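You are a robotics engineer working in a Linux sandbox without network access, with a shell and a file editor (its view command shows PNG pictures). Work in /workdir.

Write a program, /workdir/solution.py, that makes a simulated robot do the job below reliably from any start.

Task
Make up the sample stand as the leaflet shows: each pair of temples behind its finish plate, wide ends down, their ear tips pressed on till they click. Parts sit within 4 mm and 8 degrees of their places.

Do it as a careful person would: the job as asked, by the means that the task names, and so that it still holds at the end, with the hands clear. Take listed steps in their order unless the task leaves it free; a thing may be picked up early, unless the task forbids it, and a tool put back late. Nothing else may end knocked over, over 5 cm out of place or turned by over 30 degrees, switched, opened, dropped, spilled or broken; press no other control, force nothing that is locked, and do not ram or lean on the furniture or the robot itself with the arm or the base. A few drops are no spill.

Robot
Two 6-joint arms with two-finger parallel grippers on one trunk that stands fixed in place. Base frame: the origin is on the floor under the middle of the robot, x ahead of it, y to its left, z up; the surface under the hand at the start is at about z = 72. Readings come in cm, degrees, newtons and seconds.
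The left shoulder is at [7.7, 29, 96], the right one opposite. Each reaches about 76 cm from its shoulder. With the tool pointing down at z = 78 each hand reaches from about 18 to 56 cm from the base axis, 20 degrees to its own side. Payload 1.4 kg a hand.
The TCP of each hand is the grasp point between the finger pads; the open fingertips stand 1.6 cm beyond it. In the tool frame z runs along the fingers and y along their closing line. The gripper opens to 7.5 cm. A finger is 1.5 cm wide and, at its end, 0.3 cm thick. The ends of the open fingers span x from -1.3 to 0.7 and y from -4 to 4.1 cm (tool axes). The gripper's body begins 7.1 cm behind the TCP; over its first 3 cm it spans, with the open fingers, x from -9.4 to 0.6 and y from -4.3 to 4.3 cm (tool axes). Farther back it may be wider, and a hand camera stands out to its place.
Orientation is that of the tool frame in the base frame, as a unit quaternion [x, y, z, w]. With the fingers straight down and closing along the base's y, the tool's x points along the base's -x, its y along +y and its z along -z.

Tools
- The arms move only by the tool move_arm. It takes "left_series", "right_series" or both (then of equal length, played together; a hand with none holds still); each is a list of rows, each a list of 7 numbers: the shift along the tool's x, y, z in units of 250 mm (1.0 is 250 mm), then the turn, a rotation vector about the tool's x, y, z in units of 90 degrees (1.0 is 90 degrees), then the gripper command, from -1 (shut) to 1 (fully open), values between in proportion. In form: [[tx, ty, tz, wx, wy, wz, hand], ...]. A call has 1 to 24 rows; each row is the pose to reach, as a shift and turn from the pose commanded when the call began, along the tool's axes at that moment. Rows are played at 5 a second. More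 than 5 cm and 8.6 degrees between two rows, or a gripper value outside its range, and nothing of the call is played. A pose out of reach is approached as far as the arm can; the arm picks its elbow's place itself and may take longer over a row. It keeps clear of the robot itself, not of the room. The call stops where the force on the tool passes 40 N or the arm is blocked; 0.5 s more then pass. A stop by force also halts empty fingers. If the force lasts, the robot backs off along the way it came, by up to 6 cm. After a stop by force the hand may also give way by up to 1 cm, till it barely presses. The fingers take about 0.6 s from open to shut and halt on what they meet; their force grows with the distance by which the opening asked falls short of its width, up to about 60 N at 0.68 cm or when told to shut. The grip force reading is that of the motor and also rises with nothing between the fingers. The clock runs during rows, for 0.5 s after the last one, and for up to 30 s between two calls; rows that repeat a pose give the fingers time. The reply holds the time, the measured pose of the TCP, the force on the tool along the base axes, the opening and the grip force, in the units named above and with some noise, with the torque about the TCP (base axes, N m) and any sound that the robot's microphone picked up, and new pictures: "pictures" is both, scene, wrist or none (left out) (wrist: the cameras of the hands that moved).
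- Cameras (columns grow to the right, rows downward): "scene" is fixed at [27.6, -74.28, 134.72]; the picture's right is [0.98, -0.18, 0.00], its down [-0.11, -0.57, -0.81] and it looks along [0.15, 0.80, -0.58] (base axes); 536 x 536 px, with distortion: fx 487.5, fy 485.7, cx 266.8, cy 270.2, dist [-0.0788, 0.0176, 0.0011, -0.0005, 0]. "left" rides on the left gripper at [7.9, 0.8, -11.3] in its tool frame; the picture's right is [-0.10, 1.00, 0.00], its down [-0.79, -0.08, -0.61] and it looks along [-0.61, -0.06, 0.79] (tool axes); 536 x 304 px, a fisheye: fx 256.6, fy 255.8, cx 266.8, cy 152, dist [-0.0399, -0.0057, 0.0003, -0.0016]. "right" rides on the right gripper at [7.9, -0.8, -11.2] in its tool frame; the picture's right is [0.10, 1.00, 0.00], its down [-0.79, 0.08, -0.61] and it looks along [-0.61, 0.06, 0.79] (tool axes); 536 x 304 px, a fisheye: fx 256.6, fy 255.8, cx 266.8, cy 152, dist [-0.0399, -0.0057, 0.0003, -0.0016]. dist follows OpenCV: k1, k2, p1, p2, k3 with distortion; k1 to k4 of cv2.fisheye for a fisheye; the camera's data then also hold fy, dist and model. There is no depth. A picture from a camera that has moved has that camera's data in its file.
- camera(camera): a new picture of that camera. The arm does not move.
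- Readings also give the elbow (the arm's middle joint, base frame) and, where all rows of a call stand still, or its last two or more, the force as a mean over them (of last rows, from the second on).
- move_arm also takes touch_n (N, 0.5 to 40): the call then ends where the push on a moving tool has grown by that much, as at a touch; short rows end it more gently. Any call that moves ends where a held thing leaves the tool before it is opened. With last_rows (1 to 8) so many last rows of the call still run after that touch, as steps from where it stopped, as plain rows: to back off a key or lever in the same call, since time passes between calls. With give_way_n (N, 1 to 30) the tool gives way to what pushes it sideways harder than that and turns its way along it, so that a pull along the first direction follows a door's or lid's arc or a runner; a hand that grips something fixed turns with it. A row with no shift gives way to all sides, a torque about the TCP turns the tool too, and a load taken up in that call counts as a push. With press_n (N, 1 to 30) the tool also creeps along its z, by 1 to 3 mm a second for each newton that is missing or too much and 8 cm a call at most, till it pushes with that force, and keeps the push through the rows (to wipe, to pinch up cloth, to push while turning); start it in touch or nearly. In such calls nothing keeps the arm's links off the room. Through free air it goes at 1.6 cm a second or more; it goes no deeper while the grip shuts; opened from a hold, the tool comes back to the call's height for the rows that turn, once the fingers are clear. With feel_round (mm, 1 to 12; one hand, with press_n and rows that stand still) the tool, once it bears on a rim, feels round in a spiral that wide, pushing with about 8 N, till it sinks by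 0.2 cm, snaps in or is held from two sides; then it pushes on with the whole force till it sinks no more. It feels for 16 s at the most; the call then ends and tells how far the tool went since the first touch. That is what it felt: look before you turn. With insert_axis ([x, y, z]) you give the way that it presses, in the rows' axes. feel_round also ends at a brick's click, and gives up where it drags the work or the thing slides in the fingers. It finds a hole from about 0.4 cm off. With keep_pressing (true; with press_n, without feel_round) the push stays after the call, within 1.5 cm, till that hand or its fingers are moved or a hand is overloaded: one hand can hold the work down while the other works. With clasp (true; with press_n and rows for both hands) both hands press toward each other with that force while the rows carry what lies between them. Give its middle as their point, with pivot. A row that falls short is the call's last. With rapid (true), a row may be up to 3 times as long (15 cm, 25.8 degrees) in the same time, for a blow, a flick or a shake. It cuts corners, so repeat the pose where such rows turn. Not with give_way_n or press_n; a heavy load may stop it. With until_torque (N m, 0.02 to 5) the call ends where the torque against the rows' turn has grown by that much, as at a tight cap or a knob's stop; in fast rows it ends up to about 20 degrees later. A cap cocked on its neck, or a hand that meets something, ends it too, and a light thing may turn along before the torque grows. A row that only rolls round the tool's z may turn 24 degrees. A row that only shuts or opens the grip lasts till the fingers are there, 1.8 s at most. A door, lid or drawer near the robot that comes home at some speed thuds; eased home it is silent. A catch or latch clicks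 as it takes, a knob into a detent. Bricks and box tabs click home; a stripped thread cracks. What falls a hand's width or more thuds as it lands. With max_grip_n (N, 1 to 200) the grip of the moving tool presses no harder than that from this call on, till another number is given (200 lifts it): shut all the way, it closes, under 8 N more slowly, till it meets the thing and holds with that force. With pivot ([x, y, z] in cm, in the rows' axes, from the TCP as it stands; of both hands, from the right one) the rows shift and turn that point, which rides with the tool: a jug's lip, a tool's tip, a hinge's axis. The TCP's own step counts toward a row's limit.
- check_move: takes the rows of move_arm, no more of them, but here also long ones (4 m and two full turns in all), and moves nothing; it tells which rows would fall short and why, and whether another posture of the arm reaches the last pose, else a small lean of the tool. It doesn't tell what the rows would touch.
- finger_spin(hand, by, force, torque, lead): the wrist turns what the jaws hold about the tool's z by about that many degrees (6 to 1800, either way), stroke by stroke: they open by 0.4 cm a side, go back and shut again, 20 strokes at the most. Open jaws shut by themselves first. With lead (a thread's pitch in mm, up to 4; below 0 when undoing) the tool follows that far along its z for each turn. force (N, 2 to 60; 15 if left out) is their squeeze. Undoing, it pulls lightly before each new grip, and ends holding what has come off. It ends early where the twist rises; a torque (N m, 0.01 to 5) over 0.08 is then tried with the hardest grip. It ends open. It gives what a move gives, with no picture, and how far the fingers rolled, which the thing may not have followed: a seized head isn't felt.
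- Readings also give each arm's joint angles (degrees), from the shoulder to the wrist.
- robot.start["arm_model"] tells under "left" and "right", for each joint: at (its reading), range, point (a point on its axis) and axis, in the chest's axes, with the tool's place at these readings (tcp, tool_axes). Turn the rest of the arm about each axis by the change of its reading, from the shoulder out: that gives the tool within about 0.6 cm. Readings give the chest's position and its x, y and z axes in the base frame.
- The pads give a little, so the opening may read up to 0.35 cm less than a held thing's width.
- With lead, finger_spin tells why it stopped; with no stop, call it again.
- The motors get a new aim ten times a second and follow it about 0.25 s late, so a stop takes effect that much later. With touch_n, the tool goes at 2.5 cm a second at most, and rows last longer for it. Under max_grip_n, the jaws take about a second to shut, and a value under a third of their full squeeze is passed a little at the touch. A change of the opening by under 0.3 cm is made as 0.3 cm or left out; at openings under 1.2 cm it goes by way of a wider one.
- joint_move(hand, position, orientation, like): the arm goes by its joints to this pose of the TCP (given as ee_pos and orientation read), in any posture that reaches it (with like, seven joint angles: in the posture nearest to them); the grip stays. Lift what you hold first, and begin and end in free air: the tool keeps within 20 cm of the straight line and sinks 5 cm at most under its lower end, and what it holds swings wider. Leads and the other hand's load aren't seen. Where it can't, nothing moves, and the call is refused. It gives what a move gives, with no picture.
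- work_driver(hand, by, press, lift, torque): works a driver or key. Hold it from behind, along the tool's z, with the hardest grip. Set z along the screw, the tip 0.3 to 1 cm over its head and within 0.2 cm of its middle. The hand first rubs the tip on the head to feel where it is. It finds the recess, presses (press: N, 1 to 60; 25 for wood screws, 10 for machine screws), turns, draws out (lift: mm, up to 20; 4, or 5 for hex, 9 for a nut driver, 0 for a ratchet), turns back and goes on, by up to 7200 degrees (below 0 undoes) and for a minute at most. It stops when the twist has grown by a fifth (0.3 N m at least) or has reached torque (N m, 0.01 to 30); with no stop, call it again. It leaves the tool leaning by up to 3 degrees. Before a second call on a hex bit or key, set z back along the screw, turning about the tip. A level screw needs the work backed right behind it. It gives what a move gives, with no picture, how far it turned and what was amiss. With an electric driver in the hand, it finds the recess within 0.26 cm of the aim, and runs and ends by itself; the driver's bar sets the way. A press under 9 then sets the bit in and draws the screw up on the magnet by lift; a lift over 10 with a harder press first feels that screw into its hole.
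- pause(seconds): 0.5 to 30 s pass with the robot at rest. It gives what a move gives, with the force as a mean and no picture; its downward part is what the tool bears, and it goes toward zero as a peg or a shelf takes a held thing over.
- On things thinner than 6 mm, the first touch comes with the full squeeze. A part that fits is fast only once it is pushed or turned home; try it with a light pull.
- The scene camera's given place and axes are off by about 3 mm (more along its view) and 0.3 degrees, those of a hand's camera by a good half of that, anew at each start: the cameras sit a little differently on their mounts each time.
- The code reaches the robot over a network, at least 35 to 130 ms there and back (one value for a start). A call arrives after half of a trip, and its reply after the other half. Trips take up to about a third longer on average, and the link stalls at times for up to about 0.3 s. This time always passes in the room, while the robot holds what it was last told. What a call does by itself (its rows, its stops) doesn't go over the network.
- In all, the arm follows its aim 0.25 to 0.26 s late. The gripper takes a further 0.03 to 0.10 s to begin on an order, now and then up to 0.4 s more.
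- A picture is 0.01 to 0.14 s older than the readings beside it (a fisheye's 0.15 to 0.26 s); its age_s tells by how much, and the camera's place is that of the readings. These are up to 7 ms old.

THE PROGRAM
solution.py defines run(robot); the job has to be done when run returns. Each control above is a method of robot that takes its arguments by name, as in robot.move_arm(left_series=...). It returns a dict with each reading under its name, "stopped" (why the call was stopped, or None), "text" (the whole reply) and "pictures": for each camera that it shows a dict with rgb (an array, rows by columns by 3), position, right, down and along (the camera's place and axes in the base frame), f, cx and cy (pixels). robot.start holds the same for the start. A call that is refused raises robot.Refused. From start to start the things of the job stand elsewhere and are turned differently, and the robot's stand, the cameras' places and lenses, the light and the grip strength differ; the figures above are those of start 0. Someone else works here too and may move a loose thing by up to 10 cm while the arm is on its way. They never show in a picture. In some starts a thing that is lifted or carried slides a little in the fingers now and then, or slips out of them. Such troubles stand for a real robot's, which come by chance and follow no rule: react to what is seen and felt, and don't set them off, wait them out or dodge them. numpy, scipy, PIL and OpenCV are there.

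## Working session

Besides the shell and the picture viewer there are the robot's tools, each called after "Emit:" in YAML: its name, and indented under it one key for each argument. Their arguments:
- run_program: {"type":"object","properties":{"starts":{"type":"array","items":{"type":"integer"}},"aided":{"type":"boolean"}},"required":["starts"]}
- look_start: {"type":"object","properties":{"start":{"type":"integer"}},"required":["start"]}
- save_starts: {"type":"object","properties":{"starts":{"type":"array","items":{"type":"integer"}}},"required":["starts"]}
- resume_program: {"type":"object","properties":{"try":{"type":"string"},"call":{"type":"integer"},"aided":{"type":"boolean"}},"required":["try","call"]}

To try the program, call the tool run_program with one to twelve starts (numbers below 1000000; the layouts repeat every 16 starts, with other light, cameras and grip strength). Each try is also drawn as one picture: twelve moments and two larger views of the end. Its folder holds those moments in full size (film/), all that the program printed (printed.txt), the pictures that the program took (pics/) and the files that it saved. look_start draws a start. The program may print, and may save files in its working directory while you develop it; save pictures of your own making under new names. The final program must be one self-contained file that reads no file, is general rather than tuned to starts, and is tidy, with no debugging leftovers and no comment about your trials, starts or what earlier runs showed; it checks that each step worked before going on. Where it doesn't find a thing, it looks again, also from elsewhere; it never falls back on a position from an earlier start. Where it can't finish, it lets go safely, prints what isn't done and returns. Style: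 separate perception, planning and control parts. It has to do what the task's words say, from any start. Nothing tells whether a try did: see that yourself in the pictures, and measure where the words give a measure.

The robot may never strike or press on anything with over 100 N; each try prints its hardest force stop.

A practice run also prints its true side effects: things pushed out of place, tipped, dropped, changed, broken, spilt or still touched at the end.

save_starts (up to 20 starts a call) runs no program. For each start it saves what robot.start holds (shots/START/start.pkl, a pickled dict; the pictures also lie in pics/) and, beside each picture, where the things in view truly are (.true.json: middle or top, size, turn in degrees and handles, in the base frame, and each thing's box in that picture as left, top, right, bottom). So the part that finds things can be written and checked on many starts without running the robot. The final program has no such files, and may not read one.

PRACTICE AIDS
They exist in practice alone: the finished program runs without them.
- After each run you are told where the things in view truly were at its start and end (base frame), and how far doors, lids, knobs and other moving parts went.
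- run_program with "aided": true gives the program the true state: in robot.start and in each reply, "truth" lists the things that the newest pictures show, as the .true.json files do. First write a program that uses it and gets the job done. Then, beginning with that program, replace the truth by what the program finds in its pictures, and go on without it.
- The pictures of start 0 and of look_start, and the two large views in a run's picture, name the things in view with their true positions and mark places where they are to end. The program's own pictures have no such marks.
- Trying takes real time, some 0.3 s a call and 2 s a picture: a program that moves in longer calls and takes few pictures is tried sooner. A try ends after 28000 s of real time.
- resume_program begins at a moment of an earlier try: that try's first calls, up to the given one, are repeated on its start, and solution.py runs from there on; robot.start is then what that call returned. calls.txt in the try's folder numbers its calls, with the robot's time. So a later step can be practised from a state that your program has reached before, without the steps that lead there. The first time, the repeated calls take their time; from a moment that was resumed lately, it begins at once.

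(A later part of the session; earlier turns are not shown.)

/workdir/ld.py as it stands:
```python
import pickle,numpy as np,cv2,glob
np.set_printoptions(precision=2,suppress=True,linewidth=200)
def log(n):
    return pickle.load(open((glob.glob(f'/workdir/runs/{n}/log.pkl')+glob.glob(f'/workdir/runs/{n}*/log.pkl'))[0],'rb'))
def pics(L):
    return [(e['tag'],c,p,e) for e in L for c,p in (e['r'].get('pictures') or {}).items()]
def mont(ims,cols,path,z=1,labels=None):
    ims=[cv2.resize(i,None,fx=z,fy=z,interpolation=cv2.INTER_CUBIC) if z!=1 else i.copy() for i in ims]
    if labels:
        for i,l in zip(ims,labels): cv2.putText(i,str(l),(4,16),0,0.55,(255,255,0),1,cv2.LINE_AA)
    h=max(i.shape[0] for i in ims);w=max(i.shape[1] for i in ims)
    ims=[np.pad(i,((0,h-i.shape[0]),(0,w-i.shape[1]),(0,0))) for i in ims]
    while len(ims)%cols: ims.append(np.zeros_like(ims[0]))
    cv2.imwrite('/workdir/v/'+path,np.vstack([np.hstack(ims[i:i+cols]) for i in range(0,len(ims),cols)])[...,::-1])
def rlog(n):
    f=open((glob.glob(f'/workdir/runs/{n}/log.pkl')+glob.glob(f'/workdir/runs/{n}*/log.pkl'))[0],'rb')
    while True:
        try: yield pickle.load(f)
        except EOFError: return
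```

```bash
cd /workdir; for r in runs/030_*; do echo == $r; grep -E "LEAN|STRAI|Trying|jaws|left \[|dip|NO VAN|DROP" $r/dev.txt | cut -c1-150; done
```

```text
== runs/030_start64
   dip False foot [0.13 0.34 0.17]
   dip True foot [-0.05  0.02 -0.73]
   dip True foot [-0.02  0.04 -1.09]
   dip nickel temple foot [ 0.12 -0.04 -1.  ]
   dip nickel temple foot [ 0.02 -0.11 -1.1 ]
[207 309s] NO VANTAGE left
[210 321s] LEAN nickel temple [-1.43  0.36  0.01] temple [-0.6  1.9]/2 tip [-0.6  2.9]/2
[210 321s] STRAIGHTEN blue ear tip left hand, yaw 12, pitch 42, depth 1.7
[211 322s]    jaws 4.20 w 4.2 lean [-1.43  0.36] temple [-0.6  1.9]/2 tip [-0.6  2.9]/2
[220 338s]    jaws 3.36 w 3.4 lean [-1.77  0.02] temple [-0.6  1.9]/2 tip [-0.6  2.9]/2
[221 340s]    jaws 3.03 w 3.0 lean [-1.77  0.02] temple [ 0.  -2.2]/3 tip [-0.3 -5.2]/3
[222 340s]    jaws 2.70 w 2.7 lean [-1.77  0.02] temple [ 0.  -2.2]/3 tip [-0.3 -5.2]/3
[223 342s]    jaws 2.37 w 2.4 lean [-1.77  0.02] temple [ 0.  -2.2]/3 tip [-0.3 -5.2]/3
[224 343s]    jaws 2.04 w 1.99 lean [-1.77  0.02] temple [ 0.  -2.2]/3 tip [-0.3 -5.2]/3
[225 344s]    jaws 4.20 w 4.2 lean [-1.77  0.02] temple [ 0.  -2.2]/3 tip [-0.3 -5.2]/3
[228 347s] left [2.76 0.02 0.05] temple [ 0.  -2.2]/3 tip [-0.3 -5.2]/3
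[233 358s] LEAN nickel temple [-0.98 -0.2   0.01] temple [-0.9  0.7]/1
[237 365s] LEAN nickel temple [1.89 0.44 0.06] temple [ 0.  -2.2]/3 tip [-0.3 -5.2]/3
[237 365s] STRAIGHTEN blue ear tip left hand, yaw 12, pitch 42, depth 1.7
[238 366s]    jaws 4.20 w 4.2 lean [1.89 0.44] temple [ 0.  -2.2]/3 tip [-0.3 -5.2]/3
[247 384s]    jaws 3.28 w 3.3 lean [2.5  0.24] temple [ 0.  -2.2]/3 tip [-0.3 -5.2]/3
[248 385s]    jaws 2.95 w 2.9 lean [2.5  0.24] temple [-0.6  1.9]/2 tip [-0.6  2.9]/2
[249 386s]    jaws 2.62 w 2.59 lean [2.5  0.24] temple [-0.6  1.9]/2 tip [-0.6  2.9]/2
[250 388s]    jaws 2.29 w 2.29 lean [2.5  0.24] temple [-0.6  1.9]/2 tip [-0.6  2.9]/2
[251 389s]    jaws 1.96 w 1.99 lean [2.5  0.24] temple [-0.6  1.9]/2 tip [-0.6  2.9]/2
[252 390s]    jaws 4.20 w 4.2 lean [2.5  0.24] temple [-0.6  1.9]/2 tip [-0.6  2.9]/2
[255 393s] left [-1.86 -0.04 -0.01] temple [-0.6  1.9]/2 tip [-0.6  2.9]/2
[260 404s] LEAN nickel temple [-1.13 -0.31  0.  ] temple [-0.9  0.7]/1
[264 408s] LEAN nickel temple [-1.67 -0.21 -0.  ] temple [-0.6  1.9]/2 tip [-0.6  2.9]/2
[264 408s] STRAIGHTEN blue ear tip left hand, yaw 12, pitch 42, depth 1.7
[265 410s]    jaws 4.20 w 4.2 lean [-1.67 -0.21] temple [-0.6  1.9]/2 tip [-0.6  2.9]/2
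[272 420s]    jaws 3.56 w 3.6 lean [-1.84 -0.2 ] temple [-0.6  1.9]/2 tip [-0.6  2.9]/2
[273 421s]    jaws 3.23 w 3.19 lean [-1.84 -0.2 ] temple [-0.6  1.9]/2 tip [-0.6  2.9]/2
[274 422s]    jaws 2.90 w 2.9 lean [-1.84 -0.2 ] temple [-0.6  1.9]/2 tip [-0.6  2.9]/2
[275 423s]    jaws 2.57 w 2.59 lean [-1.84 -0.2 ] temple [ 0.  -2.2]/3 tip [-0.3 -5.2]/3
[276 424s]    jaws 2.24 w 2.21 lean [-1.84 -0.2 ] temple [ 0.  -2.2]/3 tip [-0.3 -5.2]/3
[277 425s]    jaws 1.91 w 1.91 lean [-1.84 -0.2 ] temple [ 0.  -2.2]/3 tip [-0.3 -5.2]/3
[278 427s]    jaws 4.20 w 4.2 lean [-1.84 -0.2 ] temple [ 0.  -2.2]/3 tip [-0.3 -5.2]/3
[281 429s] left [ 2.16  0.02 -0.  ] temple [ 0.  -2.2]/3 tip [-0.3 -5.2]/3
[286 438s] LEAN nickel temple [-1.12 -0.21  0.  ] temple [-0.9  0.7]/1
[290 444s] LEAN nickel temple [1.95 0.46 0.04] temple [ 0.  -2.2]/3 tip [-0.3 -5.2]/3
[290 444s] STRAIGHTEN blue ear tip left hand, yaw 12, pitch 42, depth 1.7
[291 445s]    jaws 4.20 w 4.2 lean [1.95 0.46] temple [ 0.  -2.2]/3 tip [-0.3 -5.2]/3
[299 457s]    jaws 3.39 w 3.4 lean [2.49 0.3 ] temple [ 0.  -2.2]/3 tip [-0.3 -5.2]/3
[300 458s]    jaws 3.06 w 3.1 lean [2.49 0.3 ] temple [-0.7  0.9]/1 tip [-0.6  2.9]/1
[301 459s]    jaws 2.73 w 2.7 lean [2.49 0.3 ] temple [-0.7  0.9]/1 tip [-0.6  2.9]/1
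[302 460s]    jaws 2.40 w 2.4 lean [2.49 0.3 ] temple [-0.7  0.9]/1 tip [-0.6  2.9]/1
[303 461s]    jaws 2.07 w 2.1 lean [2.49 0.3 ] temple [-0.7  0.9]/1 tip [-0.6  2.9]/1
[304 463s]    jaws 4.20 w 4.2 lean [2.49 0.3 ] temple [-0.7  0.9]/1 tip [-0.6  2.9]/1
[307 465s] left [-1.57 -0.   -0.01] temple [-0.7  0.9]/1 tip [-0.6  2.9]/1
[312 473s] LEAN nickel temple [-0.81 -0.4   0.  ] temple [-0.9  0.7]/1
== runs/030_start70
   dip False foot [-0.03  0.05 -0.06]
   dip True foot [ 0.16 -0.07 -1.02]
   dip True foot [ 0.07 -0.04 -0.67]
   dip nickel temple foot [ 0.08  0.11 -0.65]
[181 289s] NO VANTAGE left
   dip nickel temple foot [-0.    0.02 -0.5 ]
[208 335s] LEAN nickel temple [ 1.79  0.23 -0.08] temple [-0.2 -2.2]/2 tip [-0.9 -3.5]/2
[208 335s] STRAIGHTEN blue ear tip right hand, yaw 180, pitch 30, depth 1.7
[209 337s]    jaws 4.20 w 4.21 lean [1.79 0.23] temple [-0.2 -2.2]/2 tip [-0.9 -3.5]/2
[216 348s]    jaws 3.39 w 3.39 lean [1.79 0.21] temple [-0.2 -2.2]/2 tip [-0.9 -3.5]/2
[217 349s]    jaws 3.06 w 3.08 lean [1.79 0.21] temple [-0.2 -2.2]/2 tip [-0.9 -3.5]/2
[218 350s]    jaws 2.73 w 2.69 lean [1.79 0.21] temple [-0.4  1.9]/3 tip [-0.1  4.1]/3
[219 350s]    jaws 2.40 w 2.42 lean [1.79 0.21] temple [-0.4  1.9]/3 tip [-0.1  4.1]/3
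[220 352s]    jaws 2.07 w 2.11 lean [1.79 0.21] temple [-0.4  1.9]/3 tip [-0.1  4.1]/3
[221 353s]    jaws 4.20 w 4.21 lean [1.79 0.21] temple [-0.4  1.9]/3 tip [-0.1  4.1]/3
[224 355s] left [-2.69  0.85 -0.06] temple [-0.4  1.9]/3 tip [-0.1  4.1]/3
[229 364s] LEAN nickel temple [1.87 0.34 0.03] temple [-0.9 -2.1]/2
[229 364s] STRAIGHTEN blue ear tip right hand, yaw 180, pitch 24, depth 1.7
[230 367s]    jaws 4.20 w 4.21 lean [1.87 0.34] temple [-0.9 -2.1]/2
[237 376s]    jaws 3.59 w 3.59 lean [1.94 0.71] temple [-0.9 -2.1]/2
[238 377s]    jaws 3.26 w 3.31 lean [1.94 0.71] temple [-0.9 -2.1]/2
[239 379s]    jaws 2.93 w 2.89 lean [1.94 0.71] temple [-0.5  0.1]/1
[240 380s]    jaws 2.60 w 2.61 lean [1.94 0.71] temple [-0.5  0.1]/1
[241 381s]    jaws 2.27 w 2.3 lean [1.94 0.71] temple [-0.5  0.1]/1
[242 382s]    jaws 1.94 w 1.91 lean [1.94 0.71] temple [-0.5  0.1]/1
[243 383s]    jaws 4.20 w 4.21 lean [1.94 0.71] temple [-0.5  0.1]/1
[246 386s] left [-1.31  0.61 -0.06] temple [-0.5  0.1]/1
[251 392s] LEAN nickel temple [-2.67  0.15 -0.  ] temple [-0.4  1.9]/3 tip [-0.1  4.1]/3
[251 392s] STRAIGHTEN blue ear tip right hand, yaw 180, pitch 30, depth 1.7
[252 395s]    jaws 4.20 w 4.21 lean [-2.67  0.15] temple [-0.4  1.9]/3 tip [-0.1  4.1]/3
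[258 402s]    jaws 3.53 w 3.51 lean [-2.61  0.53] temple [-0.4  1.9]/3 tip [-0.1  4.1]/3
[259 403s]    jaws 3.20 w 3.2 lean [-2.61  0.53] temple [-0.4  1.9]/3 tip [-0.1  4.1]/3
[260 404s]    jaws 2.87 w 2.89 lean [-2.61  0.53] temple [-0.5 -1.3]/0 tip [-0.5 -1.3]/0
[261 405s]    jaws 2.54 w 2.5 lean [-2.61  0.53] temple [-0.5 -1.3]/0 tip [-0.5 -1.3]/0
[262 406s]    jaws 2.21 w 2.18 lean [-2.61  0.53] temple [-0.5 -1.3]/0 tip [-0.5 -1.3]/0
[263 408s]    jaws 1.88 w 1.91 lean [-2.61  0.53] temple [-0.5 -1.3]/0 tip [-0.5 -1.3]/0
[264 409s]    jaws 4.20 w 4.21 lean [-2.61  0.53] temple [-0.5 -1.3]/0 tip [-0.5 -1.3]/0
[267 412s] left [ 0.39  0.65 -0.02] temple [-0.5 -1.3]/0 tip [-0.5 -1.3]/0
[272 420s] LEAN nickel temple [-1.37  0.38  0.  ] temple [-0.5  0.1]/1
[272 420s] STRAIGHTEN blue ear tip left hand, yaw 180, pitch 30, depth 1.7
[273 422s]    jaws 4.20 w 4.17 lean [-1.37  0.38] temple [-0.5  0.1]/1
[281 436s]    jaws 3.56 w 3.59 lean [-1.15  0.86] temple [-0.5  0.1]/1
[282 437s]    jaws 3.23 w 3.2 lean [-1.15  0.86] temple [-0.5  0.1]/1
[283 437s]    jaws 2.90 w 2.89 lean [-1.15  0.86] temple [-0.5  0.1]/1
[284 439s]    jaws 2.57 w 2.57 lean [-1.15  0.86] temple [-0.6 -3. ]/3
[285 439s]    jaws 2.24 w 2.26 lean [-1.15  0.86] temple [-0.6 -3. ]/3
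[286 441s]    jaws 4.20 w 4.17 lean [-1.15  0.86] temple [-0.6 -3. ]/3
[289 443s] left [ 0.28 -0.33  0.04] temple [-0.6 -3. ]/3
[294 452s] LEAN nickel temple [-2.99  0.1  -0.04] temple [-0.4  1.9]/3 tip [-1.   3.8]/3
[294 452s] STRAIGHTEN blue ear tip left hand, yaw 180, pitch 30, depth 1.7
[295 454s]    jaws 4.20 w 4.17 lean [-2.99  0.1 ] temple [-0.4  1.9]/3 tip [-1.   3.8]/3
[302 464s]    jaws 3.45 w 3.47 lean [-2.71 -0.06] temple [-0.4  1.9]/3 tip [-1.   3.8]/3
[303 464s]    jaws 3.12 w 3.08 lean [-2.71 -0.06] temple [-0.2 -2.2]/2 tip [-0.9 -3.5]/2
[304 466s]    jaws 2.79 w 2.77 lean [-2.71 -0.06] temple [-0.2 -2.2]/2 tip [-0.9 -3.5]/2
[305 467s]    jaws 2.46 w 2.5 lean [-2.71 -0.06] temple [-0.2 -2.2]/2 tip [-0.9 -3.5]/2
[306 468s]    jaws 2.13 w 2.18 lean [-2.71 -0.06] temple [-0.2 -2.2]/2 tip [-0.9 -3.5]/2
[307 469s]    jaws 4.20 w 4.17 lean [-2.71 -0.06] temple [-0.2 -2.2]/2 tip [-0.9 -3.5]/2
[310 472s] left [1.4  0.01 0.  ] temple [-0.2 -2.2]/2 tip [-0.9 -3.5]/2
[315 481s] LEAN nickel temple [2.46 0.06 0.02] temple [-0.6 -3. ]/3
[315 481s] STRAIGHTEN blue ear tip left hand, yaw 180, pitch 30, depth 1.7
[316 484s]    jaws 4.20 w 4.17 lean [2.46 0.06] temple [-0.6 -3. ]/3
[323 497s]    jaws 3.34 w 3.39 lean [2.65 0.08] temple [-0.6 -3. ]/3
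[324 499s]    jaws 3.01 w 2.96 lean [2.65 0.08] temple [-0.6 -3. ]/3
[325 500s]    jaws 2.68 w 2.69 lean [2.65 0.08] temple [-0.5  0.1]/1
[326 501s]    jaws 2.35 w 2.38 lean [2.65 0.08] temple [-0.5  0.1]/1
[327 502s]    jaws 2.02 w 1.99 lean [2.65 0.08] temple [-0.5  0.1]/1
[328 503s]    jaws 1.69 w 1.68 lean [2.65 0.08] temple [-0.5  0.1]/1
[329 504s]    jaws 4.20 w 4.17 lean [2.65 0.08] temple [-0.5  0.1]/1
[332 507s] left [-1.25  0.99  0.1 ] temple [-0.5  0.1]/1
[337 516s] LEAN nickel temple [1.01 0.03 0.01] temple [-0.2 -2.2]/2 tip [-0.9 -3.5]/2
[341 522s] LEAN nickel temple [-1.16  0.24  0.04] temple [-0.5  0.1]/1
== runs/030_start72
   dip True foot [-0.01 -0.07 -0.53]
   dip True foot [-0.1  0.  -0.7]
   dip nickel temple foot [ 0.08  0.03 -1.02]
   dip False foot [0.02 0.34 0.19]
   dip nickel temple foot [ 0.03  0.08 -1.64]
Trying again: the blue ear tip went past its temple
   dip nickel temple foot [ 0.03 -0.04 -0.66]
[296 428s] LEAN nickel temple [-2.71 -0.02  0.02] temple [-0.6  1.9]/3 tip [-0.4  4.9]/3
[296 428s] STRAIGHTEN blue ear tip left hand, yaw 24, pitch 54, depth 1.7
[297 429s]    jaws 4.20 w 4.2 lean [-2.71 -0.02] temple [-0.6  1.9]/3 tip [-0.4  4.9]/3
[307 446s]    jaws 3.33 w 3.3 lean [-2.74 -0.1 ] temple [-0.6  1.9]/3 tip [-0.5  3.9]/3
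[308 447s]    jaws 3.00 w 3.0 lean [-2.74 -0.1 ] temple [ 0.1 -1.2]/1 tip [-0.1 -3.2]/1
[309 448s]    jaws 2.67 w 2.71 lean [-2.74 -0.1 ] temple [ 0.1 -1.2]/1 tip [-0.1 -3.2]/1
[310 449s]    jaws 2.34 w 2.31 lean [-2.74 -0.1 ] temple [ 0.1 -1.2]/1 tip [-0.1 -3.2]/1
[311 450s]    jaws 2.01 w 1.99 lean [-2.74 -0.1 ] temple [ 0.1 -1.2]/1 tip [-0.1 -3.2]/1
[312 451s]    jaws 4.20 w 4.2 lean [-2.74 -0.1 ] temple [ 0.1 -1.2]/1 tip [-0.1 -3.2]/1
[315 454s] left [ 1.24  0.01 -0.07] temple [ 0.1 -1.2]/1 tip [-0.1 -3.2]/1
[320 466s] LEAN nickel temple [-2.82 -0.15 -0.03] temple [-0.8  1.7]/3
[320 466s] STRAIGHTEN blue ear tip left hand, yaw 24, pitch 60, depth 1.7
[321 467s]    jaws 4.20 w 4.2 lean [-2.82 -0.15] temple [-0.8  1.7]/3
[327 475s]    jaws 3.38 w 3.4 lean [-2.75 -0.17] temple [-0.8  1.7]/3
[328 476s]    jaws 3.05 w 3.11 lean [-2.75 -0.17] temple [-0.1 -2.4]/2
[329 477s]    jaws 2.72 w 2.71 lean [-2.75 -0.17] temple [-0.1 -2.4]/2
[330 478s]    jaws 2.39 w 2.39 lean [-2.75 -0.17] temple [-0.1 -2.4]/2
[331 479s]    jaws 2.06 w 2.1 lean [-2.75 -0.17] temple [-0.1 -2.4]/2
[332 481s]    jaws 4.20 w 4.2 lean [-2.75 -0.17] temple [-0.1 -2.4]/2
[335 484s] left [ 1.56  0.16 -0.04] temple [-0.1 -2.4]/2
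[340 491s] LEAN nickel temple [ 1.26 -0.01 -0.02] temple [ 0.1 -1.2]/1 tip [-0.1 -3.2]/1
[344 497s] LEAN nickel temple [ 1.57 -0.   -0.  ] temple [-0.1 -2.4]/2
[344 497s] STRAIGHTEN blue ear tip left hand, yaw 24, pitch 60, depth 1.7
[345 499s]    jaws 4.20 w 4.2 lean [ 1.57 -0.  ] temple [-0.1 -2.4]/2
[352 509s]    jaws 3.30 w 3.3 lean [ 1.59 -0.06] temple [-0.1 -2.4]/2
[353 511s]    jaws 2.97 w 3.0 lean [ 1.59 -0.06] temple [-0.1 -2.4]/2
[354 512s]    jaws 2.64 w 2.6 lean [ 1.59 -0.06] temple [0.1 0.6]/1
[355 513s]    jaws 2.31 w 2.31 lean [ 1.59 -0.06] temple [0.1 0.6]/1
[356 514s]    jaws 1.98 w 1.99 lean [ 1.59 -0.06] temple [0.1 0.6]/1
[357 515s]    jaws 1.65 w 1.7 lean [ 1.59 -0.06] temple [0.1 0.6]/1
[358 516s]    jaws 4.20 w 4.2 lean [ 1.59 -0.06] temple [0.1 0.6]/1
[361 519s] left [-1.53  0.01  0.02] temple [0.1 0.6]/1
[366 527s] LEAN nickel temple [ 1.3  -0.02 -0.  ] temple [ 0.1 -1.2]/1 tip [-0.1 -3.2]/1
[370 532s] LEAN nickel temple [-1.36 -0.15  0.01] temple [0.1 0.6]/1
[370 532s] STRAIGHTEN blue ear tip left hand, yaw 24, pitch 60, depth 1.7
[371 534s]    jaws 4.20 w 4.2 lean [-1.36 -0.15] temple [0.1 0.6]/1
[378 544s]    jaws 3.31 w 3.3 lean [-1.42 -0.19] temple [0.1 0.6]/1
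[379 545s]    jaws 2.98 w 3.0 lean [-1.42 -0.19] temple [0.1 0.6]/1
[380 546s]    jaws 2.65 w 2.6 lean [-1.42 -0.19] temple [ 0.9 -2.5]/3
[381 547s]    jaws 2.32 w 2.31 lean [-1.42 -0.19] temple [ 0.9 -2.5]/3
[382 548s]    jaws 1.99 w 1.99 lean [-1.42 -0.19] temple [ 0.9 -2.5]/3
[383 549s]    jaws 4.20 w 4.2 lean [-1.42 -0.19] temple [ 0.9 -2.5]/3
[386 552s] left [-0.75  0.02  0.  ] temple [ 0.9 -2.5]/3
[391 559s] LEAN nickel temple [ 1.25 -0.02 -0.  ] temple [ 0.1 -1.2]/1 tip [-0.1 -3.2]/1
[395 564s] LEAN nickel temple [2.6  0.47 0.04] temple [ 0.9 -2.5]/3
[395 564s] STRAIGHTEN blue ear tip left hand, yaw 24, pitch 60, depth 1.7
[396 566s]    jaws 4.20 w 4.2 lean [2.6  0.47] temple [ 0.9 -2.5]/3
[403 576s]    jaws 3.45 w 3.51 lean [2.52 0.42] temple [ 0.9 -2.5]/3
[404 578s]    jaws 3.12 w 3.11 lean [2.52 0.42] temple [ 0.9 -2.5]/3
[405 579s]    jaws 2.79 w 2.79 lean [2.52 0.42] temple [-0.1 -2.4]/3
[406 580s]    jaws 2.46 w 2.5 lean [2.52 0.42] temple [0.1 0.6]/1
[407 581s]    jaws 2.13 w 2.1 lean [2.52 0.42] temple [0.1 0.6]/1
[408 583s]    jaws 1.80 w 1.81 lean [2.52 0.42] temple [0.1 0.6]/1
[409 583s]    jaws 1.47 w 1.49 lean [2.52 0.42] temple [0.1 0.6]/1
[410 585s]    jaws 4.20 w 4.2 lean [2.52 0.42] temple [0.1 0.6]/1
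[413 588s] left [-1.39 -0.02 -0.  ] temple [0.1 0.6]/1
== runs/030_start75
   dip True foot [-0.06 -0.01 -0.89]
   dip True foot [ 0.01 -0.01 -0.53]
   dip nickel temple foot [ 0.01 -0.04 -0.66]
   dip nickel temple foot [ 0.02 -0.1  -0.7 ]
[174 291s] LEAN nickel temple [-1.7   0.13 -0.02] temple [0.2 1.6]/2
[174 291s] STRAIGHTEN blue ear tip right hand, yaw 180, pitch 30, depth 1.7
[175 293s]    jaws 4.20 w 4.19 lean [-1.7   0.13] temple [0.2 1.6]/2
[182 303s]    jaws 3.57 w 3.56 lean [-1.25  0.56] temple [0.2 1.6]/2
[183 304s]    jaws 3.24 w 3.29 lean [-1.25  0.56] temple [0.2 1.6]/2
[184 305s]    jaws 2.91 w 2.88 lean [-1.25  0.56] temple [0.2 1.6]/2
[185 306s]    jaws 2.58 w 2.57 lean [-1.25  0.56] temple [ 0.8 -1.5]/2
[186 307s]    jaws 2.25 w 2.29 lean [-1.25  0.56] temple [ 0.8 -1.5]/2
[187 309s]    jaws 1.92 w 1.89 lean [-1.25  0.56] temple [ 0.8 -1.5]/2
[188 310s]    jaws 4.20 w 4.19 lean [-1.25  0.56] temple [ 0.8 -1.5]/2
[191 312s] left [ 2.23  0.5  -0.04] temple [ 0.8 -1.5]/2
[196 319s] LEAN nickel temple [-1.21 -0.   -0.07] temple [1.1 2.4]/2 tip [1.2 3.4]/2
[200 325s] LEAN nickel temple [ 2.3  -0.21 -0.01] temple [ 0.8 -1.5]/2
[200 325s] STRAIGHTEN blue ear tip right hand, yaw 180, pitch 36, depth 1.7
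[201 327s]    jaws 4.20 w 4.19 lean [ 2.3  -0.21] temple [ 0.8 -1.5]/2
[210 342s]    jaws 3.28 w 3.29 lean [ 2.22 -0.21] temple [ 0.8 -1.5]/2
[211 344s]    jaws 2.95 w 2.98 lean [ 2.22 -0.21] temple [ 0.8 -1.5]/2
[212 345s]    jaws 2.62 w 2.57 lean [ 2.22 -0.21] temple [0.3 2.6]/3
[213 346s]    jaws 2.29 w 2.29 lean [ 2.22 -0.21] temple [0.3 2.6]/3
[214 348s]    jaws 1.96 w 1.98 lean [ 2.22 -0.21] temple [0.3 2.6]/3
[215 349s]    jaws 4.20 w 4.19 lean [ 2.22 -0.21] temple [0.3 2.6]/3
[218 352s] left [-2.34 -0.02  0.02] temple [0.3 2.6]/3
[223 363s] LEAN nickel temple [-1.82  0.25 -0.04] temple [1.1 2.4]/2 tip [1.2 3.4]/2
[223 363s] STRAIGHTEN blue ear tip left hand, yaw 0, pitch 36, depth 1.7
[224 366s]    jaws 4.20 w 4.15 lean [-1.82  0.25] temple [1.1 2.4]/2 tip [1.2 3.4]/2
[232 380s]    jaws 3.28 w 3.25 lean [-1.66  0.33] temple [1.1 2.4]/2 tip [1.2 3.4]/2
[233 381s]    jaws 2.95 w 2.94 lean [-1.66  0.33] temple [1.1 2.4]/2 tip [1.2 3.4]/2
[234 383s]    jaws 2.62 w 2.64 lean [-1.66  0.33] temple [ 0.7 -0.6]/1 tip [ 0.6 -1.6]/1
[235 383s]    jaws 2.29 w 2.26 lean [-1.66  0.33] temple [ 0.7 -0.6]/1 tip [ 0.6 -1.6]/1
[236 385s]    jaws 1.96 w 1.95 lean [-1.66  0.33] temple [ 0.7 -0.6]/1 tip [ 0.6 -1.6]/1
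[237 386s]    jaws 4.20 w 4.15 lean [-1.66  0.33] temple [ 0.7 -0.6]/1 tip [ 0.6 -1.6]/1
[239 388s]    jaws 3.42 w 3.44 lean [-1.41 -0.06] temple [ 0.7 -0.6]/1 tip [ 0.6 -1.6]/1
[240 388s]    jaws 3.09 w 3.04 lean [-1.41 -0.06] temple [ 0.7 -0.6]/1 tip [ 0.6 -1.6]/1
[241 390s]    jaws 2.76 w 2.76 lean [-1.41 -0.06] temple [ 0.7 -0.6]/1 tip [ 0.6 -1.6]/1
[242 391s]    jaws 2.43 w 2.45 lean [-1.41 -0.06] temple [ 0.7 -0.6]/1 tip [ 0.6 -1.6]/1
[243 392s]    jaws 2.10 w 2.05 lean [-1.41 -0.06] temple [ 0.7 -0.6]/1 tip [ 0.6 -1.6]/1
[244 393s]    jaws 1.77 w 1.74 lean [-1.41 -0.06] temple [ 0.7 -0.6]/1 tip [ 0.6 -1.6]/1
[245 394s]    jaws 4.20 w 4.15 lean [-1.41 -0.06] temple [ 0.7 -0.6]/1 tip [ 0.6 -1.6]/1
[248 397s] left [ 1.02 -0.01  0.01] temple [ 0.7 -0.6]/1 tip [ 0.6 -1.6]/1
[253 407s] LEAN nickel temple [-2.27  0.16 -0.03] temple [0.3 2.6]/3 tip [0.7 5.6]/3
[253 407s] STRAIGHTEN blue ear tip right hand, yaw 180, pitch 30, depth 1.7
[254 409s]    jaws 4.20 w 4.19 lean [-2.27  0.16] temple [0.3 2.6]/3 tip [0.7 5.6]/3
[263 426s]    jaws 3.41 w 3.38 lean [-2.06  0.89] temple [0.3 2.6]/3 tip [0.6 4.6]/3
[264 426s]    jaws 3.08 w 3.07 lean [-2.06  0.89] temple [ 1.  -0.5]/0 tip [ 1.  -0.5]/0
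[265 427s]    jaws 2.75 w 2.79 lean [-2.06  0.89] temple [ 1.  -0.5]/0 tip [ 1.  -0.5]/0
[266 428s]    jaws 2.42 w 2.39 lean [-2.06  0.89] temple [ 1.  -0.5]/0 tip [ 1.  -0.5]/0
[267 430s]    jaws 2.09 w 2.08 lean [-2.06  0.89] temple [ 1.  -0.5]/0 tip [ 1.  -0.5]/0
[268 431s]    jaws 4.20 w 4.19 lean [-2.06  0.89] temple [ 1.  -0.5]/0 tip [ 1.  -0.5]/0
[275 436s] left [ 0.94  0.71 -0.1 ] temple [ 1.  -0.5]/0 tip [ 1.  -0.5]/0
[280 445s] LEAN nickel temple [ 1.55 -0.01  0.01] temple [ 0.7 -0.6]/1 tip [ 0.6 -1.6]/1
[280 445s] STRAIGHTEN blue ear tip left hand, yaw 0, pitch 36, depth 1.7
[281 447s]    jaws 4.20 w 4.15 lean [ 1.55 -0.01] temple [ 0.7 -0.6]/1 tip [ 0.6 -1.6]/1
[291 465s]    jaws 3.41 w 3.44 lean [1.29 0.16] temple [ 0.7 -0.6]/1 tip [ 0.6 -1.6]/1
[292 467s]    jaws 3.08 w 3.04 lean [1.29 0.16] temple [ 0.7 -0.6]/1 tip [ 0.6 -1.6]/1
[293 468s]    jaws 2.75 w 2.76 lean [1.29 0.16] temple [ 0.7 -0.6]/1 tip [ 0.6 -1.6]/1
[294 469s]    jaws 2.42 w 2.45 lean [1.29 0.16] temple [ 0.7 -0.6]/1 tip [ 0.6 -1.6]/1
[295 470s]    jaws 2.09 w 2.05 lean [1.29 0.16] temple [1.1 2.4]/3 tip [1.4 5.4]/3
[296 471s]    jaws 1.76 w 1.74 lean [1.29 0.16] temple [1.1 2.4]/3 tip [1.4 5.4]/3
[297 473s]    jaws 4.20 w 4.15 lean [1.29 0.16] temple [1.1 2.4]/3 tip [1.4 5.4]/3
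[300 475s] left [-1.51 -0.14  0.05] temple [1.1 2.4]/3 tip [1.4 5.4]/3
[305 485s] LEAN nickel temple [ 0.95  0.13 -0.02] temple [ 1.  -0.5]/0 tip [ 1.  -0.5]/0
[309 490s] LEAN nickel temple [-2.18  0.17  0.04] temple [1.1 2.4]/3 tip [1.4 5.4]/3
[309 490s] STRAIGHTEN blue ear tip left hand, yaw 0, pitch 36, depth 1.7
[310 492s]    jaws 4.20 w 4.15 lean [-2.18  0.17] temple [1.1 2.4]/3 tip [1.4 5.4]/3
[318 507s]    jaws 3.31 w 3.35 lean [-1.7   0.65] temple [1.1 2.4]/3 tip [1.4 5.4]/3
[319 507s]    jaws 2.98 w 2.94 lean [-1.7   0.65] temple [ 0.7 -0.6]/1 tip [ 0.6 -1.6]/1
[320 509s]    jaws 2.65 w 2.64 lean [-1.7   0.65] temple [ 0.7 -0.6]/1 tip [ 0.6 -1.6]/1
[321 510s]    jaws 2.32 w 2.36 lean [-1.7   0.65] temple [ 0.7 -0.6]/1 tip [ 0.6 -1.6]/1
[322 511s]    jaws 1.99 w 1.95 lean [-1.7   0.65] temple [ 0.7 -0.6]/1 tip [ 0.6 -1.6]/1
[323 512s]    jaws 4.20 w 4.15 lean [-1.7   0.65] temple [ 0.7 -0.6]/1 tip [ 0.6 -1.6]/1
[326 515s] left [ 0.91 -0.69 -0.01] temple [ 0.7 -0.6]/1 tip [ 0.6 -1.6]/1
```

```bash
cd /workdir && cat t40.py | head -30; cat t43.py | head -20; cat ed.py
```

```text
"""history of temple lean in the stand"""
import glob,sys,pickle,numpy as np,re
COL=dict(gold=-10.8,nickel=-3.6,copper=3.6,black=10.8)
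for d in sorted(glob.glob('runs/%s*'%sys.argv[1]))[:int(sys.argv[2]) if len(sys.argv)>2 else 99]:
    H={};S=None;n=-1;txt=open(d+'/dev.txt').read()
    with open(d+'/log.pkl','rb') as f:
        while True:
            try: e=pickle.load(f)
            except Exception: break
            if e['call']=='event': continue
            n+=1;T=e['r'].get('truth')
            if not T: continue
            S=([t for t in T if t['name']=='sample stand'] or [S])[0]
            if not S: continue
            a=np.radians(S['yaw']);R=np.array([[np.cos(a),-np.sin(a),0],[np.sin(a),np.cos(a),0],[0,0,1]])
            for t in T:
                c=t['name'].split()[0]
                if c in COL and 'temple' in t['name'] and t['foot_top_z'][0]<74.1:
                    p=(np.array(t['centre'])-S['centre'])@R
                    if abs(p[0]-COL[c])<2.6 and abs(p[1]-2.6)<1:
                        h=H.setdefault(round(COL[c]+1.6*np.sign(p[0]-COL[c]),1),[]);v=(t['tilt'],round(10*(p[1]-2.6)))
                        if not h or h[-1][1]!=v: h.append((n,v))
    done=[int(m) for m in re.findall(r'\[(\d+) \d+s\] placed',txt)]
    print(d,done)
    for x,h in sorted(H.items()): print('   %5.1f'%x,' '.join('%d:%d/%d'%(n,*v) for n,v in h)[-150:])
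"""truth of tips/temples in stand frame per call: t43.py RUN a b hand"""
from off import *
import sys
name,a,b,h=sys.argv[1],int(sys.argv[2]),int(sys.argv[3]),sys.argv[4];n=-1
for e in rlog(name):
    if e['call']=='event': continue
    n+=1;r=e['r']
    if a<=n<=b and 'clock' in r:
        T=r.get('truth',[]);S=[t for t in T if t['name']=='sample stand'][0];R=about(2,S['yaw'])
        o=['%s %s/%d'%(t['name'].split()[-1][:3],(10*p).round().astype(int),t['tilt']) for t in T for p in [(np.array(t['centre'])-S['centre'])@R-(0,2.6,0)] if abs(p[1])<2 and abs(p[0])<14 and p[2]>3]
        print(n,r['clock'],(10*(np.array(r[h+'_ee_pos'])-S['centre'])@R).round(1),r[h+'_grip_width'],r[h+'_grip_force'],np.delete(r[h+'_joint angles'],2),*o)
    if n>b: break
def sub(path,a,b):
    s=open(path).read();assert s.count(a)==1,(path,s.count(a),a);open(path,'w').write(s.replace(a,b))
def cut(path,a,b,new=''):
    s=open(path).read();i=s.index(a);j=s.index(b,i) if b else len(s);open(path,'w').write(s[:i]+new+s[j:])
G,V,B,W,S,P,C,H,J=['src/%s.py'%n for n in '10_geometry 20_vision 22_belief 24_world 26_search 30_planning 40_control 50_hand 60_job'.split()]
D='dev/dbg.py'
```

```bash
cd /workdir && python t40.py 030 | cut -c1-260; python t43.py 030_start70 266 294 left | cut -c1-170
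```

```text
runs/030_start64 [61, 105, 157, 207]
    -5.2 100:1/1 103:3/2 146:2/2 150:2/-1 151:0/1 152:1/2 155:1/1
    -2.0 56:1/1 59:2/2 194:1/1 197:1/0 198:2/0 199:1/0 200:1/1 202:2/2 221:3/-2 248:2/2 275:3/-2 300:1/1
runs/030_start70 [79, 122, 166, 203]
    -5.2 74:1/-1 77:2/-3 159:1/-1 160:0/0 161:2/-3 164:2/-2 218:3/2 260:0/-1 284:3/2 303:2/-2
    -2.0 117:0/0 120:0/-1 193:2/1 196:1/0 198:4/-2 199:3/-2 201:2/-2 239:1/0 284:3/-3 325:1/0
runs/030_start72 [67, 108, 153, 291]
    -5.2 103:0/-1 106:0/0 142:1/-1 145:2/-2 146:1/-1 147:0/0 148:2/1 149:3/2 151:2/2 196:3/2 328:2/-2 354:1/1 380:3/-2 406:1/1
    -2.0 /-1 211:0/0 212:0/-1 213:0/0 214:3/-2 250:2/-2 251:1/0 252:3/-2 256:3/-3 257:3/-2 258:3/-3 261:3/-2 279:4/-3 284:1/-1 286:3/2 287:4/2 289:3/2 308:1/-1
runs/030_start75 [56, 89, 131, 169]
    -5.2 84:1/1 87:2/2 124:1/2 125:1/0 126:3/3 127:1/2 129:2/1 164:2/2 234:1/-1 295:3/2 319:1/-1
    -2.0 51:0/0 54:1/0 159:3/-1 162:2/-1 163:1/0 164:2/2 165:1/2 167:2/2 185:2/-1 212:3/3 264:0/0
266 411.7 [ 137.9 -119.3  157. ] 7.49 0.1 [ 17.8 -12.9 140.4  20.3  66.9 -29.1] tem [-53  -1  53]/0 tem [-21   0  53]/1 tip [-53  -1 105]/0
268 414.2 [ 167.3 -117.9  161.4] 7.49 0.0 [ 18.1 -21.5 145.5  23.2  66.6 -29.3] tem [-53  -1  53]/0 tem [-21   0  53]/1 tip [-53  -1 105]/0
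270 415.7 [ 167.3 -117.9  161.4] 7.49 0.1 [ 18.1 -21.5 145.5  23.2  66.6 -29.3] tem [-53  -1  53]/0 tem [-21   0  53]/1 tip [-53  -1 105]/0
271 419.9 [ 167.4 -117.9  161.3] 7.49 0.1 [ 18.1 -21.5 145.5  23.2  66.6 -29.3] tem [-53  -1  53]/0 tem [-21   0  53]/1 tip [-53  -1 105]/0
273 422.4 [ 167.5 -118.   161.3] 4.17 0.1 [ 18.1 -21.5 145.5  23.2  66.6 -29.3] tem [-53  -1  53]/0 tem [-21   0  53]/1 tip [-53  -1 105]/0
274 427.1 [ 167.5 -117.9  161.4] 4.17 0.1 [ 18.1 -21.5 145.5  23.2  66.6 -29.3] tem [-53  -1  53]/0 tem [-21   0  53]/1 tip [-53  -1 105]/0
275 430.3 [-17.4   6.7 153.1] 4.17 0.1 [ 41.4  35.   79.5  43.  102.5  19.7] tem [-53  -1  53]/0 tem [-21   0  53]/1 tip [-53  -1 105]/0
277 431.7 [-17.2   6.9 158.4] 4.17 0.1 [ 41.4  34.3  79.6  43.2 102.3  20.1] tem [-53  -1  53]/0 tem [-21   0  53]/1 tip [-53  -1 105]/0
279 434.4 [-16.7   6.4 129.8] 4.17 0.1 [ 41.6  35.4  84.6  36.7 103.   20.1] tem [-53  -1  53]/0 tem [-21   0  53]/1 tip [-53  -1 105]/0
281 435.9 [-16.7   6.5 129.8] 3.59 0.0 [ 41.6  35.4  84.6  36.8 103.   20.1] tem [-53  -1  53]/0 tem [-21   0  53]/1 tip [-53  -1 105]/0
282 436.7 [-16.7   6.5 129.8] 3.2 0.0 [ 41.6  35.4  84.5  36.8 103.   20.1] tem [-53  -1  53]/0 tem [-21   0  53]/1 tip [-53  -1 105]/0
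283 437.4 [-16.9   6.6 129.9] 2.89 0.0 [ 41.6  35.4  84.5  36.8 103.   20.1] tem [-53  -1  53]/0 tem [-21   0  53]/1 tip [-53  -1 105]/0
284 438.6 [-16.9   6.6 129.9] 2.57 0.1 [ 41.6  35.4  84.5  36.8 103.   20.1] tem [-52   2  53]/3 tem [-21  -3  53]/3 tip [-53   4 105]/3
285 439.4 [-16.9   6.4 129.9] 2.26 0.0 [ 41.5  35.4  84.5  36.7 103.   20.1] tem [-52   2  53]/3 tem [-21  -3  53]/3 tip [-53   4 105]/3
286 440.7 [-17.    6.3 130. ] 4.17 0.0 [ 41.5  35.4  84.5  36.7 103.   20.1] tem [-52   2  53]/3 tem [-21  -3  53]/3 tip [-53   4 105]/3
288 443.3 [-16.1   5.7 155.8] 4.17 0.0 [ 41.5  34.2  80.3  42.7 103.   20.1] tem [-52   2  53]/3 tem [-21  -3  53]/3 tip [-53   4 105]/3
290 444.8 [-16.1   5.6 155.8] 7.49 0.0 [ 41.5  34.2  80.3  42.7 103.   20.1] tem [-52   2  53]/3 tem [-21  -3  53]/3 tip [-53   4 105]/3
291 447.4 [  0.5  -2.2 117.5] 7.49 0.0 [ 38.7  28.2 100.3  22.2  89.1  -4.1] tem [-52   2  53]/3 tem [-21  -3  53]/3 tip [-53   4 105]/3
293 452.1 [  0.5  -2.3 117.5] 7.49 0.0 [ 38.7  28.1 100.3  22.2  89.1  -4.1] tem [-52   2  53]/3 tem [-21  -3  53]/3 tip [-53   4 105]/3
```

```bash
cd /workdir && cat ov.py | head -20; ls runs/030_start70 | grep -E "o02[78]"; python ov.py 030_start70:280,287
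```

```text
import sys,glob,cv2,numpy as np
from ld import mont
# ov.py run:n,n run:n ... -> v/a.png (central crops)
ims=[];lab=[];full='-f' in sys.argv
for a in sys.argv[1:]:
    if a[0]=='-': continue
    r,ns=a.split(':');d=(glob.glob('/workdir/runs/'+r)+glob.glob('/workdir/runs/'+r+'*'))[0]
    for n in ns.split(','):
        im=cv2.imread(d+'/o%04d.jpg'%int(n))[...,::-1]
        ims.append(np.ascontiguousarray(im if full else im[60:,290:790]));lab.append(r[-7:]+':'+n)
mont(ims,2 if full else 3 if len(ims)!=4 else 4,'a.png',.75 if full else 1,lab)
o0272.jpg
o0276.jpg
o0278.jpg
o0280.jpg
o0287.jpg
o0289.jpg
```

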